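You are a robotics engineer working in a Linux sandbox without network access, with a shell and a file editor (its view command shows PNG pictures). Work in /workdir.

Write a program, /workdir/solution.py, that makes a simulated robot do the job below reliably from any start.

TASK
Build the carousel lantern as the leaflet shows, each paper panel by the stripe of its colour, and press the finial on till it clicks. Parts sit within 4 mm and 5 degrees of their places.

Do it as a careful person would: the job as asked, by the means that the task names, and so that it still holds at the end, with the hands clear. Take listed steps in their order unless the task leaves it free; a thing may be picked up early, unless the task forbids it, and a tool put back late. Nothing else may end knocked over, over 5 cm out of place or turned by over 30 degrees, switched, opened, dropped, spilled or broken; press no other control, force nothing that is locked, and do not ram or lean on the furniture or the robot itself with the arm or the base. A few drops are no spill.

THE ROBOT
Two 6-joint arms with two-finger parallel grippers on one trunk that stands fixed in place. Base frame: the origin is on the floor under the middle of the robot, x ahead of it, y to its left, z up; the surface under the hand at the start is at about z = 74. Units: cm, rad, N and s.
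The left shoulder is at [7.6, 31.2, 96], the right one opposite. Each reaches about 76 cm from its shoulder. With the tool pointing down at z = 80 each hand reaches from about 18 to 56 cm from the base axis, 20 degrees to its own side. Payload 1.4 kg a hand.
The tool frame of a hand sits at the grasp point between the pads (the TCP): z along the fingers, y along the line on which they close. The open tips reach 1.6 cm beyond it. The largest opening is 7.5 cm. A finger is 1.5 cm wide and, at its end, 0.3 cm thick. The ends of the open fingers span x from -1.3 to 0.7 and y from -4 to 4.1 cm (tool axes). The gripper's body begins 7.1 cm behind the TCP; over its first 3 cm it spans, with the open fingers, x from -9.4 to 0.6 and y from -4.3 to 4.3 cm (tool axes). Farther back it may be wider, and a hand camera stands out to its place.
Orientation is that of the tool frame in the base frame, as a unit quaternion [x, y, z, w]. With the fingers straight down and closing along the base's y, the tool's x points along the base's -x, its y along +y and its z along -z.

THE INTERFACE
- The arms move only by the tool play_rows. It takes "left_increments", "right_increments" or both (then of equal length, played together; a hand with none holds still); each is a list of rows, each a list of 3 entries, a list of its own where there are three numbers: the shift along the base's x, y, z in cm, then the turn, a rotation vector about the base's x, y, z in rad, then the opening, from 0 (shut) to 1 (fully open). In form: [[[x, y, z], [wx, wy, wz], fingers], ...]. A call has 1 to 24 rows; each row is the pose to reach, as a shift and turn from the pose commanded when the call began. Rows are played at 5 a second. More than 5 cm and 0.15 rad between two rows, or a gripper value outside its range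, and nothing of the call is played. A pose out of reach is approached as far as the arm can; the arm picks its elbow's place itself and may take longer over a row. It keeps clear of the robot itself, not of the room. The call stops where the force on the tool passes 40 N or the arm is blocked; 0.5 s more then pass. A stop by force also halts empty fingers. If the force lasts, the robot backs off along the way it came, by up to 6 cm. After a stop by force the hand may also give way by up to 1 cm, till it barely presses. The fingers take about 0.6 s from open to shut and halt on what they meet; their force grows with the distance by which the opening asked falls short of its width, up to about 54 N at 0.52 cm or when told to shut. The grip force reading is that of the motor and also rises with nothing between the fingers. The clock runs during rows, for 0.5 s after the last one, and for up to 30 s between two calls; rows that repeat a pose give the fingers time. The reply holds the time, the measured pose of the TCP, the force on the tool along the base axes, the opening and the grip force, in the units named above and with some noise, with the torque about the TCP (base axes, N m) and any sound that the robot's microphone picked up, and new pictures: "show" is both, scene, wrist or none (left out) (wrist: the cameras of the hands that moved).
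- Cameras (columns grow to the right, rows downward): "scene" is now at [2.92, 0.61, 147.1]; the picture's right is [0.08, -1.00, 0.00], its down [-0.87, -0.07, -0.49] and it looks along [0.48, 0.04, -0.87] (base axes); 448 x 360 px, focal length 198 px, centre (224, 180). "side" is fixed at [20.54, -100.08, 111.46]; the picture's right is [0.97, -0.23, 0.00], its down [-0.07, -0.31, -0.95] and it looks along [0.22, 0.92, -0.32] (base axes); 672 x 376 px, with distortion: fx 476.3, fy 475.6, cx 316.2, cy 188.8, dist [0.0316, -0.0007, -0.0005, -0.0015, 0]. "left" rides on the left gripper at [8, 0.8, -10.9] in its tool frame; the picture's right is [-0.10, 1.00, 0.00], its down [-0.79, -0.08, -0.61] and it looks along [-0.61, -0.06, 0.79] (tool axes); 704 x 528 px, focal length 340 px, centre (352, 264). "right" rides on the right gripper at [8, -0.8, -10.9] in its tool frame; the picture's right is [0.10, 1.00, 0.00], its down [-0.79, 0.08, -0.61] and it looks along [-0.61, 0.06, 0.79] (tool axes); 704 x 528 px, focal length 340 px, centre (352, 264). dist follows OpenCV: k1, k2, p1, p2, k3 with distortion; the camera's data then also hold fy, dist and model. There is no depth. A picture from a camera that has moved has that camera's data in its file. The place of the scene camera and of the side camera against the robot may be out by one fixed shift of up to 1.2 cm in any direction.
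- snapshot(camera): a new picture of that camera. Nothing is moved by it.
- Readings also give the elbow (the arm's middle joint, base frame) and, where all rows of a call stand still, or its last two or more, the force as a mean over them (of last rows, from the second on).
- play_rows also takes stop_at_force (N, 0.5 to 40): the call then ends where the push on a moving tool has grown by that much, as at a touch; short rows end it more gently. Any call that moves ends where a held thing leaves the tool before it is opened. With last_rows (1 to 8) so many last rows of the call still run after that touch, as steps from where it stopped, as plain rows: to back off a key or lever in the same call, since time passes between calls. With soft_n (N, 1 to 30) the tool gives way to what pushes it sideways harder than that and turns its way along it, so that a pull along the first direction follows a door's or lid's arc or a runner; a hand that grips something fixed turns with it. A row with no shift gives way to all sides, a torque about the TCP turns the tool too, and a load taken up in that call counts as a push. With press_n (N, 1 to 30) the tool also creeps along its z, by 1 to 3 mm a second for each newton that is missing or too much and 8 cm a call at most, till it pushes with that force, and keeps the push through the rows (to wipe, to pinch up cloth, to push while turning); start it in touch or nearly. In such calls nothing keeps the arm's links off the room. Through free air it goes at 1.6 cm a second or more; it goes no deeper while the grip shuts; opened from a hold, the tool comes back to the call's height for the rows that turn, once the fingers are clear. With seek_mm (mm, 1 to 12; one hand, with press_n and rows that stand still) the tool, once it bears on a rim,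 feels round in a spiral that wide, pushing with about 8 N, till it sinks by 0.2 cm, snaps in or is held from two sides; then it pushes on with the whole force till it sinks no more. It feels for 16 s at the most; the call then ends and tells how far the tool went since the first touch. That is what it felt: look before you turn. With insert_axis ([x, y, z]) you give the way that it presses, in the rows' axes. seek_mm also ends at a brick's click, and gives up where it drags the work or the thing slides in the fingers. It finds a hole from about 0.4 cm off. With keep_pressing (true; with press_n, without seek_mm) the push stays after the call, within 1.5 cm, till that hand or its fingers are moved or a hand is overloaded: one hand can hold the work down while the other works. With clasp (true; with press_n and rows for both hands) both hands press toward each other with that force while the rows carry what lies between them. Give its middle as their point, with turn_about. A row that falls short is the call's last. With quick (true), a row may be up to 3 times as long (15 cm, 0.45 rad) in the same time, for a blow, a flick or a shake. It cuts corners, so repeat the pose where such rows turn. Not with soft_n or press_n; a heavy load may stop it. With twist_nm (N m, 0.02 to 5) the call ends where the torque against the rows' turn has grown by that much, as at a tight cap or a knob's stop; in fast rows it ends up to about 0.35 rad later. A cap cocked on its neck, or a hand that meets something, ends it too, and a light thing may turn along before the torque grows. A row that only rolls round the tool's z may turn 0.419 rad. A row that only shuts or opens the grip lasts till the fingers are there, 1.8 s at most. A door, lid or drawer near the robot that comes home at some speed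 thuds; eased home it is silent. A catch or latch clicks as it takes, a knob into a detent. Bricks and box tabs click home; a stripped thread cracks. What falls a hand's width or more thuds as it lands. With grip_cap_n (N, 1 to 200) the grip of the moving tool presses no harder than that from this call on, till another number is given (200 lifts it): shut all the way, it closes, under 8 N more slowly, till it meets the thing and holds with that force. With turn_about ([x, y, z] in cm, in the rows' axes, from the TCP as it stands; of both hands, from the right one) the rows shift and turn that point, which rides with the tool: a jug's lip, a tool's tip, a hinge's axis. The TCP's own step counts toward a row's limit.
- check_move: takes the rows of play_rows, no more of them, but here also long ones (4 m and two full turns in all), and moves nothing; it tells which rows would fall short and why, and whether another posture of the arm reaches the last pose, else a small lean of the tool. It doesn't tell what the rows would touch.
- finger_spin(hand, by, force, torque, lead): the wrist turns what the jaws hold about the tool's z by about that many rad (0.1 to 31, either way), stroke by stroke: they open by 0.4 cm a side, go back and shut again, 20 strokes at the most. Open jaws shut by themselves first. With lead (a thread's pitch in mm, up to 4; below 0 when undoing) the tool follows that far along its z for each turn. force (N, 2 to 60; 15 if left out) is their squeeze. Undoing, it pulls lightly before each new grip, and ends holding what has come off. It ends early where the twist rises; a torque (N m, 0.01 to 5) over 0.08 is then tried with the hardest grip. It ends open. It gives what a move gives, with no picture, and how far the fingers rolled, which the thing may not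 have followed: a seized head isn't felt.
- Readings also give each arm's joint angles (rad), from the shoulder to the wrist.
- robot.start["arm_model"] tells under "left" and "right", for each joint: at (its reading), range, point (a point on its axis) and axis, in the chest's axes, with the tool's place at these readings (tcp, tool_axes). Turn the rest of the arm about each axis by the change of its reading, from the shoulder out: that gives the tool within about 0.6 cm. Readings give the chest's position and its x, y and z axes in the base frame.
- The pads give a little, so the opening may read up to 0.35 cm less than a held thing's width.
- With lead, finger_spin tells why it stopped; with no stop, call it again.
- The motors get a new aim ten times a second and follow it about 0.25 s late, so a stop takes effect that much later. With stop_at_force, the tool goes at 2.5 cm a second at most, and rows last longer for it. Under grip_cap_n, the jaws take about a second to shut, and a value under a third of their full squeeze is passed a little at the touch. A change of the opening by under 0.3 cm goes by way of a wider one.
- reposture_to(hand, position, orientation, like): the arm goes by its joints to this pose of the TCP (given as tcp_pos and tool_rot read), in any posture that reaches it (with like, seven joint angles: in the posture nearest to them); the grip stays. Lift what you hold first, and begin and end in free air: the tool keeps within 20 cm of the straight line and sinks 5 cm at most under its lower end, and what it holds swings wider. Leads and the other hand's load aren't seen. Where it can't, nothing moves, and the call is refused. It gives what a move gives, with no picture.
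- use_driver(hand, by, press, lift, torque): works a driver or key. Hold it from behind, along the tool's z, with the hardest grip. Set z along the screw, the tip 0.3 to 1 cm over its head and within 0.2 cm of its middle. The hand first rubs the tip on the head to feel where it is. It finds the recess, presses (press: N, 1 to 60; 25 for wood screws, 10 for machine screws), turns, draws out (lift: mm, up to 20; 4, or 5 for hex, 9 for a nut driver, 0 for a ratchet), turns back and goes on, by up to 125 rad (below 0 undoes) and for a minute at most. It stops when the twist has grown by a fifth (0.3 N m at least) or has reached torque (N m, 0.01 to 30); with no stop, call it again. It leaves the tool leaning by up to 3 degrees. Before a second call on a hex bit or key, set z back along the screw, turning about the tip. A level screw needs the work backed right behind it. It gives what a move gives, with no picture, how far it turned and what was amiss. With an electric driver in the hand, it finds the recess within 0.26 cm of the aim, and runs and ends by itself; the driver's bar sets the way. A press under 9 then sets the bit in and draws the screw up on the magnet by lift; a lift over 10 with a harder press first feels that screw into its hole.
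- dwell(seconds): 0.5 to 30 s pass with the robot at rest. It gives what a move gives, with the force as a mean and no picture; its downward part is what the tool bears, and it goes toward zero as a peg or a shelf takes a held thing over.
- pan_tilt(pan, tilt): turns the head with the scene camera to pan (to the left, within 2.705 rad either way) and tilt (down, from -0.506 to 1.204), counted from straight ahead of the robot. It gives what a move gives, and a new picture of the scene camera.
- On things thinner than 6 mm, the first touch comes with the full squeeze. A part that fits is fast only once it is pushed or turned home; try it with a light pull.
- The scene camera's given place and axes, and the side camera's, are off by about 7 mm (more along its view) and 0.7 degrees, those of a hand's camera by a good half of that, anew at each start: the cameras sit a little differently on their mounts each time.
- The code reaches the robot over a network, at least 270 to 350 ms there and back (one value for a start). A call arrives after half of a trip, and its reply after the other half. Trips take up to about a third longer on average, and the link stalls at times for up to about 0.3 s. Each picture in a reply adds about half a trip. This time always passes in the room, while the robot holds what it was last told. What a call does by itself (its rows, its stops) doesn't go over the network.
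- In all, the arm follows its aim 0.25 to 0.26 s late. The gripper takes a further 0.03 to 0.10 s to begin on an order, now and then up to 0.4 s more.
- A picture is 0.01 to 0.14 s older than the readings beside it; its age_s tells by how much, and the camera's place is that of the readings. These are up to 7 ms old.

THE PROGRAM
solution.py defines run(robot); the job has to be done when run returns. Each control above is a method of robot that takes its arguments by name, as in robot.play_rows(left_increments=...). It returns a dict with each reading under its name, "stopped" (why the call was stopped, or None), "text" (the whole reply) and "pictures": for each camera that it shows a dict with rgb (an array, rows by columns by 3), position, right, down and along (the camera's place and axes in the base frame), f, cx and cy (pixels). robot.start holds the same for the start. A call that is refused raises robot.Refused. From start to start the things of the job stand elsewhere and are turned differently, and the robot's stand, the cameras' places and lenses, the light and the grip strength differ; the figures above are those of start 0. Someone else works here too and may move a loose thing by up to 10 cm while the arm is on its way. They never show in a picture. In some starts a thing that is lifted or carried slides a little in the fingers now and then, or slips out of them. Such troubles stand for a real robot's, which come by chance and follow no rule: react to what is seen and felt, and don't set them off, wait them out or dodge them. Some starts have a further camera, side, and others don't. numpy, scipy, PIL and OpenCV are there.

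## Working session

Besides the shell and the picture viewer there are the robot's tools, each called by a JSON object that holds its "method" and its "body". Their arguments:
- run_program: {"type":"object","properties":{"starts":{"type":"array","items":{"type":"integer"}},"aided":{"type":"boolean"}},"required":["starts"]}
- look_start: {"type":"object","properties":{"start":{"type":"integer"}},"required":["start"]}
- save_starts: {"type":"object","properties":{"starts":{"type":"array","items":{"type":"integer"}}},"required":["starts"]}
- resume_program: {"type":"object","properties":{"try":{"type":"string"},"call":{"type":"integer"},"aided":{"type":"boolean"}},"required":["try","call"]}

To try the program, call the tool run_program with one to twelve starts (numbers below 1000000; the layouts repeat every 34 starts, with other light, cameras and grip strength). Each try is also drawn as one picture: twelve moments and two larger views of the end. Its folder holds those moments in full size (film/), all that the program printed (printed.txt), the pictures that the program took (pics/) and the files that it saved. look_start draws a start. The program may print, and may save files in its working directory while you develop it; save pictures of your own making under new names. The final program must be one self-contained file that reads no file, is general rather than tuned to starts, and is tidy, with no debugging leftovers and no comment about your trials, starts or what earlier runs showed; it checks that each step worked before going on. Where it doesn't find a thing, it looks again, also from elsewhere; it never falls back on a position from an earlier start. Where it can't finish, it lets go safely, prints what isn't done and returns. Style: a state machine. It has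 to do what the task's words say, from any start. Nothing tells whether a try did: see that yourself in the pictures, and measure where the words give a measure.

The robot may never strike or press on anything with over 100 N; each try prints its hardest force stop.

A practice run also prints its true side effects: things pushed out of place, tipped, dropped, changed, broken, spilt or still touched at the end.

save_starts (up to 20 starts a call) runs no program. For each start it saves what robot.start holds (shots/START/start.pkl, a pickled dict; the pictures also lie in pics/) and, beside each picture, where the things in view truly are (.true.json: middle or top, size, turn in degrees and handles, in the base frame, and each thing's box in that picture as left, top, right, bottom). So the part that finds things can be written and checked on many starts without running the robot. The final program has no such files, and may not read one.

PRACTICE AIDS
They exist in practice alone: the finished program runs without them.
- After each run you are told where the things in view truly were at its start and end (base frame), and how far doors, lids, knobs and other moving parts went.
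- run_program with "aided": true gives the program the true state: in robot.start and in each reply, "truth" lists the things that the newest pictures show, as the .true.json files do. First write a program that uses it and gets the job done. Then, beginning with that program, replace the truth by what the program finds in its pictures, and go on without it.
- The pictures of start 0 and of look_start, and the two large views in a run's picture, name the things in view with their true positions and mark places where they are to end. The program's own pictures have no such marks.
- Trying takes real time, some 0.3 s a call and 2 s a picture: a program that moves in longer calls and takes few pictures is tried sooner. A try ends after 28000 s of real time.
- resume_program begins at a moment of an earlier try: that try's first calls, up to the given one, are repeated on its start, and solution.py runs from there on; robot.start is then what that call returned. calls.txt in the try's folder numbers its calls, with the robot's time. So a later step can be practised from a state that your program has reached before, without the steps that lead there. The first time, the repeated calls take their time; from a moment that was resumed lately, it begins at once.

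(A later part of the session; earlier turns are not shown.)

View /workdir/start0/pics/000_side.png

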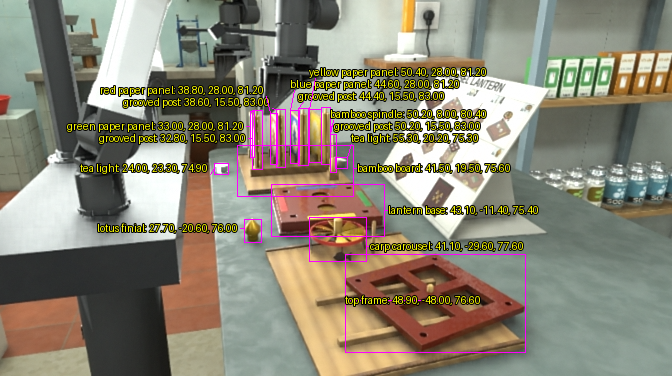

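```bash
cd /workdir; grep -E 'NOTE|>>|heard|held|grip|lined' runs/012_start7/log.txt | cut -c1-200; echo; grep -E 'NOTE|>>|heard|held|grip|lined' runs/012_start33/log.txt | cut -c1-200; cat runs/012_start7/printed.txt | tail -20
```

```text
  83 grip finial 2.62 51.70
  86 held mm[-0.3 -0.6 4.5] deg[-0.0 2.1 0.0]
  95   lined [1.6 0.6 0.9] [-0.1 -0.2  0.2]
  99   lined [ 0.6 -0.1  1.1] [-0.2  0.   0.5]
 101 >> u finial mm[-1.7 -0.4 -4.3] deg[-0.0 0.9 -0.5] byread [-2.1 -0.2 -3.9] F [-7.   4.5  0.6] lag [ 0.8 20.9 -0.5  1.  -0.1 -0.4]
 104 NOTE call 47 play_rows ['heard: snap'] None
 104 >> seat finial mm[-1.3 -0.3 -7.5] deg[-0.0 0.4 -0.3] byread [-1.2 -0.3 -7.8] F [ 8.6 -5.3  1.5] lag [  0.  -18.7  32.  -34.3  -0.5  13.5]
 106 >> press4 finial mm[-1.3 -0.4 -7.6] deg[0.1 0.0 -0.3] byread [-2.2 -0.5 -9.1] F [-1.  -0.5  6. ] lag [ 1.  49.8 13.3 14.7  0.1  1.1]
 106 heard  True
 108 >> press8 finial mm[-1.4 -0.4 -7.6] deg[0.1 -0.2 -0.3] byread [-1.4 -0.3 -7.6] F [ 0.4 -0.1 12.2] lag [ 0.3 70.2 38.5  8.6  2.2 -0.4]
 108 heard  True
 110 >> press12 finial mm[-1.4 -0.4 -7.6] deg[0.1 -0.2 -0.3] byread [-1.6 -0.4 -7.9] F [ 4.2 -2.1 17.2] lag [ 0.3 94.5 52.7 12.7  5.1 -0.7]
 110 heard  True
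 112 >> press17 finial mm[-1.6 -0.4 -7.5] deg[0.1 -0.3 -0.3] byread [-1.5 -0.3 -7.7] F [ 0.6  0.  19.9] lag [  1.7 123.7  71.1  15.1   4.7  -1.7]
 112 heard  True
 114 >> press23 finial mm[-1.8 -0.5 -7.5] deg[0.2 -0.4 -0.3] byread [ -4.5  -0.8 -10.9] F [ 2.8 -1.8 26.3] lag [ -0.2 164.6  75.4  27.8   6.9  -1.5]
 114 heard  True
 116 NOTE call 59 play_rows ['stops so far: 1', 'stopped in row 3 (right hand): the arm was blocked; the commanded pose is now the measured one'] stopped in row 3 (right hand): the arm was blocked; th
 116 >> press30 finial mm[-1.8 -0.5 -8.7] deg[0.3 -0.5 -0.3] byread [ 1.3  0.1 -3.9] F [-1.2  0.4  5. ] lag [ 0.6  0.7  5.1 -1.8 -0.5 -1.3]
 116 heard  False
 117 NOTE call 61 play_rows ['stops so far: 1'] None
 119 NOTE call 62 play_rows ['stops so far: 1'] None
 121 NOTE call 63 play_rows ['stops so far: 1'] None
 121 >> DONE finial mm[-1.6 -0.5 1.7] deg[0.3 -0.5 -0.3]
 126 NOTE call 65 play_rows ['stops so far: 1'] None
 127 NOTE call 66 reposture_to ['stops so far: 1'] None
 129 NOTE call 67 play_rows ['stops so far: 1'] None
 131 NOTE call 68 play_rows ['stops so far: 1'] None
 133 NOTE call 69 play_rows ['stops so far: 1'] None
 135 NOTE call 70 play_rows ['stops so far: 1'] None

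  78 grip finial 2.66 56.00
  80 held mm[0.9 0.7 3.1] deg[-0.7 0.9 -0.2]
  94   lined [-1.1 -0.1 -1.5] [-0.3  0.3 -0.1]
  97   lined [-0.3 -0.4 -1.3] [-0.4 -0.1 -0.1]
 100 >> u finial mm[-0.1 -0.2 -2.7] deg[-0.6 1.1 0.1] byread [-0.3 -0.1 -2.5] F [-0.2  0.2  2.9] lag [-0.4 24.2  0.7  2.7  0.3 -0.1]
 105   lined [ 0.2 -0.8  1.8] [ 0.3 -0.2  0. ]
 108   lined [ 0.1 -0.1  2.1] [ 0.6 -0.1 -1.1]
 112   lined [ 0.  -0.2  1.4] [ 0.5 -0.1 -1. ]
 117 >> a finial mm[0.2 0.2 -6.1] deg[-1.3 0.8 0.9] byread [-0.1  0.2 -6.1] F [-2.1  1.1  1.7] lag [ 0.6 18.9 -0.5 -6.5 -9.2 -0.2]
 120 NOTE call 65 play_rows ['heard: snap'] None
 120 >> seat finial mm[0.5 0.2 -9.5] deg[-0.3 -0.4 1.2] byread [ 0.4  0.6 -9.3] F [ 4.6 -1.2  0. ] lag [-10.3 -14.   19.6 -20.1  15.3 -15.2]
 123 >> press4 finial mm[0.2 0.1 -9.5] deg[-0.1 -0.2 0.8] byread [  0.   -0.1 -10.2] F [-0.7  0.5  6.1] lag [-2.2 36.9 25.5  3.8  1.1  1.4]
 123 heard  True
 126 >> press8 finial mm[0.1 0.0 -9.5] deg[-0.1 -0.2 0.8] byread [ 0.  -0.1 -9.9] F [ 0.6  0.2 12.3] lag [-2.1 56.8 37.8  7.1  0.6 -0.5]
 126 heard  True
 128 >> press12 finial mm[0.1 0.0 -9.5] deg[-0.1 -0.2 0.8] byread [-0.1 -0.1 -9.8] F [-0.8 -0.7 15. ] lag [-1.3 75.9 48.4  9.6  1.6 -0.5]
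 128 heard  True
 131 >> press17 finial mm[0.1 0.0 -9.6] deg[-0.1 -0.3 0.8] byread [ -0.7  -0.8 -10.4] F [ 2.1 -1.3 21.7] lag [  0.2 100.8  58.2  17.    1.7  -1.7]
 131 heard  True
 134 >> press23 finial mm[0.1 0.0 -9.6] deg[-0.0 -0.4 0.9] byread [ -1.5  -1.7 -11.3] F [-0.4 -0.4 26.8] lag [  1.5 127.3  71.2  21.9   2.6  -2.1]
 134 heard  True
 137 >> press30 finial mm[0.2 0.1 -9.7] deg[-0.1 -0.4 0.8] byread [ -1.5  -1.7 -14.2] F [ 0.  -0.2 32.1] lag [ -0.3 149.2  99.1  25.7   3.1  -1.3]
 137 heard  True
 139 NOTE call 86 play_rows ['stops so far: 1, the hardest at 40 N', 'stopped in row 3 (right hand): the force on the tool passed its limit at 40 N (the readings are from after the stop); the commande
 139 >> press38 finial mm[4.4 4.5 -1.9] deg[0.9 -1.3 0.9] byread [ 4.1  4.2 -2.5] F [-1.7 -0.5  5.9] lag [-0.6  1.1  4.9 -1.9  1.7  1.6]
 139 heard  False
 142 NOTE call 89 play_rows ['stops so far: 1, the hardest at 40 N'] None
 143 NOTE call 90 play_rows ['stops so far: 1, the hardest at 40 N'] None
 145 NOTE call 91 play_rows ['stops so far: 1, the hardest at 40 N'] None
 145 >> DONE finial mm[0.8 0.2 0.5] deg[0.2 -0.5 0.9]
 152 NOTE call 94 play_rows ['stops so far: 1, the hardest at 40 N'] None
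 154 NOTE call 95 play_rows ['stops so far: 1, the hardest at 40 N'] None
 155 NOTE call 96 reposture_to ['stops so far: 1, the hardest at 40 N'] None
 158 NOTE call 97 play_rows ['stops so far: 1, the hardest at 40 N'] None
 160 NOTE call 98 play_rows ['stops so far: 1, the hardest at 40 N'] None
 162 NOTE call 99 play_rows ['stops so far: 1, the hardest at 40 N'] None
 164 NOTE call 100 play_rows ['stops so far: 1, the hardest at 40 N'] None
```

```bash
cd /workdir; for s in 0 11 36; do echo == $s; awk '/FETCH (red|green)/{f=1} f' runs/012_start$s/log.txt | grep -E 'NOTE|>>|held|grip|set|watch' | cut -c1-150; done
```

```text
== 0
 286 set mm[0.5 0.6 -0.3] deg[-0.3 -0.1 0.2]
 288 grip red 0.29 53.10
 291 held mm[3.0 -0.2 -0.1] deg[-0.0 -0.8 0.5]
 323 >> x red mm[-3.4 -1.0 -11.9] deg[-0.8 2.9 1.6] byread [ -4.8  -1.  -11.1] F [-2.5  1.4 -0.9] lag [ 1.2  7.8 -6.5  8.8 11.5 -2.1]
 360 >> u red mm[-0.8 -0.5 -7.9] deg[-1.2 0.5 -0.4] byread [-2.2  0.1 -7.4] F [-2.   0.4  0. ] lag [ 4.5 14.5 -5.4  2.8 -2.2 -2.7]
 373 >> x red mm[-1.9 1.6 0.5] deg[0.8 1.5 -1.0] byread [1.5 5.5 0.9] F [-3.3  1.9  2.1] lag [ -0.1  22.5   7.8  21.6 -13.8   5.6]
 414 >> u red mm[0.4 -0.5 -7.7] deg[-1.2 -1.5 0.7] byread [-2.  -0.  -7.1] F [-2.  -0.2 -0.8] lag [ 1.2 15.5 -5.9  4.7 -1.8 -0.5]
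 454 >> x red mm[-5.5 3.3 1.2] deg[1.2 2.7 -1.8] byread [-2.2  5.9  0.5] F [-4.5  1.1  2.3] lag [  4.4  20.9   7.5  13.2 -18.   -3.3]
 497 >> x red mm[-2.8 -0.7 -9.5] deg[-1.8 -1.4 0.0] byread [-2.9 -0.5 -8.5] F [-1.4  0.6  0. ] lag [ 1.7 13.4 -5.4 12.2 -1.8 -3.1]
 501 >> down red mm[2.3 -0.8 -45.1] deg[-0.5 -0.2 0.4] byread [  2.1  -1.8 -44.3] F [ 0.7 -0.2  2.4] lag [-5.5  8.3 15.7 -4.1 19.4  2.1]
 505 >> down red mm[0.2 -2.3 -80.6] deg[-0.4 0.6 0.0] byread [ -0.   -2.1 -80. ] F [0.5 0.2 2.3] lag [ -3.5   5.   23.1 -21.6  17.8 -17.5]
 508 >> down red mm[-1.0 -2.9 -115.6] deg[-0.4 0.5 -0.3] byread [  -0.7   -2.4 -115.3] F [-0.6 -0.9  2.4] lag [ 9.6 12.9 12.7 -8.2 18.  -7. ]
 512 >> seat red mm[-3.2 -2.1 -120.8] deg[0.8 1.0 -0.1] byread [  -1.     2.1 -121.9] F [-1.1 -3.5 10.7] lag [ 11.   32.7  36.1 -47.9  -1.8   8.5]
 518 >> DONE red mm[1.2 9.2 12.7] deg[2.6 0.1 2.4]
== 11
 239 set mm[-4.1 -0.4 -2.2] deg[-0.3 -0.5 -0.2]
 240 grip red 0.32 55.10
 244 held mm[-3.6 0.0 -3.2] deg[0.2 -0.5 -0.4]
 283 >> x red mm[-0.8 -0.4 -7.9] deg[-0.4 2.0 0.0] byread [-0.9 -0.5 -7.8] F [-1.5  1.   0.6] lag [-0.9 11.7 -0.7 14.2 11.5  1.6]
 299 >> u red mm[-0.8 -0.5 -5.4] deg[-0.5 1.6 -0.5] byread [-0.7 -1.2 -5.4] F [-2.1 -0.3  0.9] lag [ 0.7 16.6  0.2 -1.5 -0.6 -0.1]
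 316 >> x red mm[-0.9 0.4 -7.2] deg[-0.4 1.8 -0.4] byread [-0.4  0.4 -7. ] F [0.4 0.2 1.1] lag [ 2.9 12.8  1.1 15.4  8.2 -0.1]
 331 >> u red mm[0.4 0.7 -0.2] deg[-0.2 0.9 -0.4] byread [ 1.4  1.2 -0.5] F [-3.6 -0.4  1.3] lag [ 1.3 26.   1.4  5.9 -8.  -0.1]
 359 >> x red mm[-3.7 2.6 0.8] deg[0.7 0.8 -2.3] byread [1.3 5.6 0.5] F [-4.   1.4  1.9] lag [  0.1  22.4   4.2  30.1 -11.5   1.4]
 401 >> x red mm[1.5 -0.9 -7.8] deg[-1.8 -1.6 -0.5] byread [-0.9 -0.6 -7.2] F [-1.4  0.1  0.2] lag [ 3.1 13.9  0.5 13.6 10.5 -1.5]
 404 >> down red mm[-0.6 -0.8 -42.1] deg[-0.2 0.1 0.3] byread [  0.6  -0.8 -42.1] F [-1.5  1.2  1.7] lag [-5.9 14.7 10.1 -8.5 18.6  8.9]
 408 >> down red mm[-2.7 0.4 -75.6] deg[-0.0 0.5 -0.3] byread [ -2.7   0.8 -75.1] F [-0.8 -1.2  3.1] lag [  4.6  18.2   9.3 -12.4  11.7  -1.6]
 412 >> down red mm[-0.3 0.2 -108.6] deg[-0.2 0.3 0.2] byread [  -0.4    0.2 -108. ] F [-0.7  0.   2.6] lag [  4.   15.   17.2 -20.8  14.    4.8]
 416 >> seat red mm[-1.8 -0.1 -130.2] deg[-0.0 0.5 0.3] byread [  -0.7    0.6 -130.1] F [ 1.  -2.2  5.3] lag [  5.   19.7  20.8 -27.3  10.4  -7.6]
 421 >> DONE red mm[-1.0 0.0 -1.1] deg[0.1 0.7 0.9]
== 36
 228 set mm[0.7 -0.5 2.0] deg[-0.1 0.6 0.1]
 230 grip green 0.31 51.70
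 233 held mm[1.2 -0.3 1.8] deg[0.2 0.5 -0.5]
 288 >> x green mm[0.6 -1.0 -5.4] deg[-1.4 -1.3 0.1] byread [ 0.8 -1.4 -6.3] F [-3.1  2.8 -1.1] lag [ -2.8  16.3   7.7 -21.4   9.7   2.1]
 305 >> u green mm[-0.5 0.2 -3.4] deg[-0.9 -0.9 -0.1] byread [-0.4 -0.  -4.4] F [-3.8  3.3 -2.1] lag [-0.1 17.5  6.4 -0.1 -1.2  0.2]
 315 >> x green mm[-1.8 2.4 0.6] deg[-0.2 -0.5 -0.6] byread [-2.5  2.7 -1.4] F [-4.4  4.8 -0.6] lag [ -0.2  24.2  11.3 -12.3  16.2   0.2]
 333 >> u green mm[0.0 -0.6 -4.9] deg[-1.0 -0.9 -0.2] byread [-0.  -0.7 -5.8] F [-3.7  2.6 -1.6] lag [ 0.4 20.  -1.4  1.6 -0.5 -0.1]
 348 >> x green mm[0.5 -0.5 -7.9] deg[-1.3 -1.5 0.2] byread [ 0.8 -1.4 -8.6] F [-3.8  2.4 -1.5] lag [  0.2  15.2  -0.4 -13.1  11.8  -0.6]
 383 >> x green mm[0.4 -0.5 -7.4] deg[-1.2 -1.5 -0.1] byread [ 0.3 -0.8 -8.1] F [-3.5  2.7 -1.9] lag [ -2.9   8.9  11.8 -22.2  13.7   0.5]
 387 >> down green mm[0.7 -1.2 -38.8] deg[-0.3 -0.2 0.3] byread [  0.6  -1.8 -39.5] F [ 6.7 -3.4  2.5] lag [ -8.6 -22.2  21.1 -25.   10.2   9.6]
 391 >> down green mm[0.3 -0.3 -69.2] deg[0.1 -0.1 -0.1] byread [  0.6   0.2 -69.7] F [ 5.  -2.9  0.8] lag [ -4.3 -22.5  23.7 -23.  -11.8  -9.6]
 395 >> down green mm[-0.1 0.1 -99.5] deg[0.0 -0.1 -0.1] byread [   0.7   -0.  -100.2] F [0.2 0.9 1.9] lag [ -7.4  19.1  20.4 -22.2  13.6  12. ]
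 400 >> seat green mm[0.0 0.0 -129.5] deg[-0.1 -0.2 -0.1] byread [   0.1    0.1 -130. ] F [1.3 0.6 3.5] lag [ -7.6  17.8  28.5 -29.1  12.6  11.6]
 405 >> DONE green mm[-1.1 0.7 0.2] deg[-0.0 0.1 -0.0]
```

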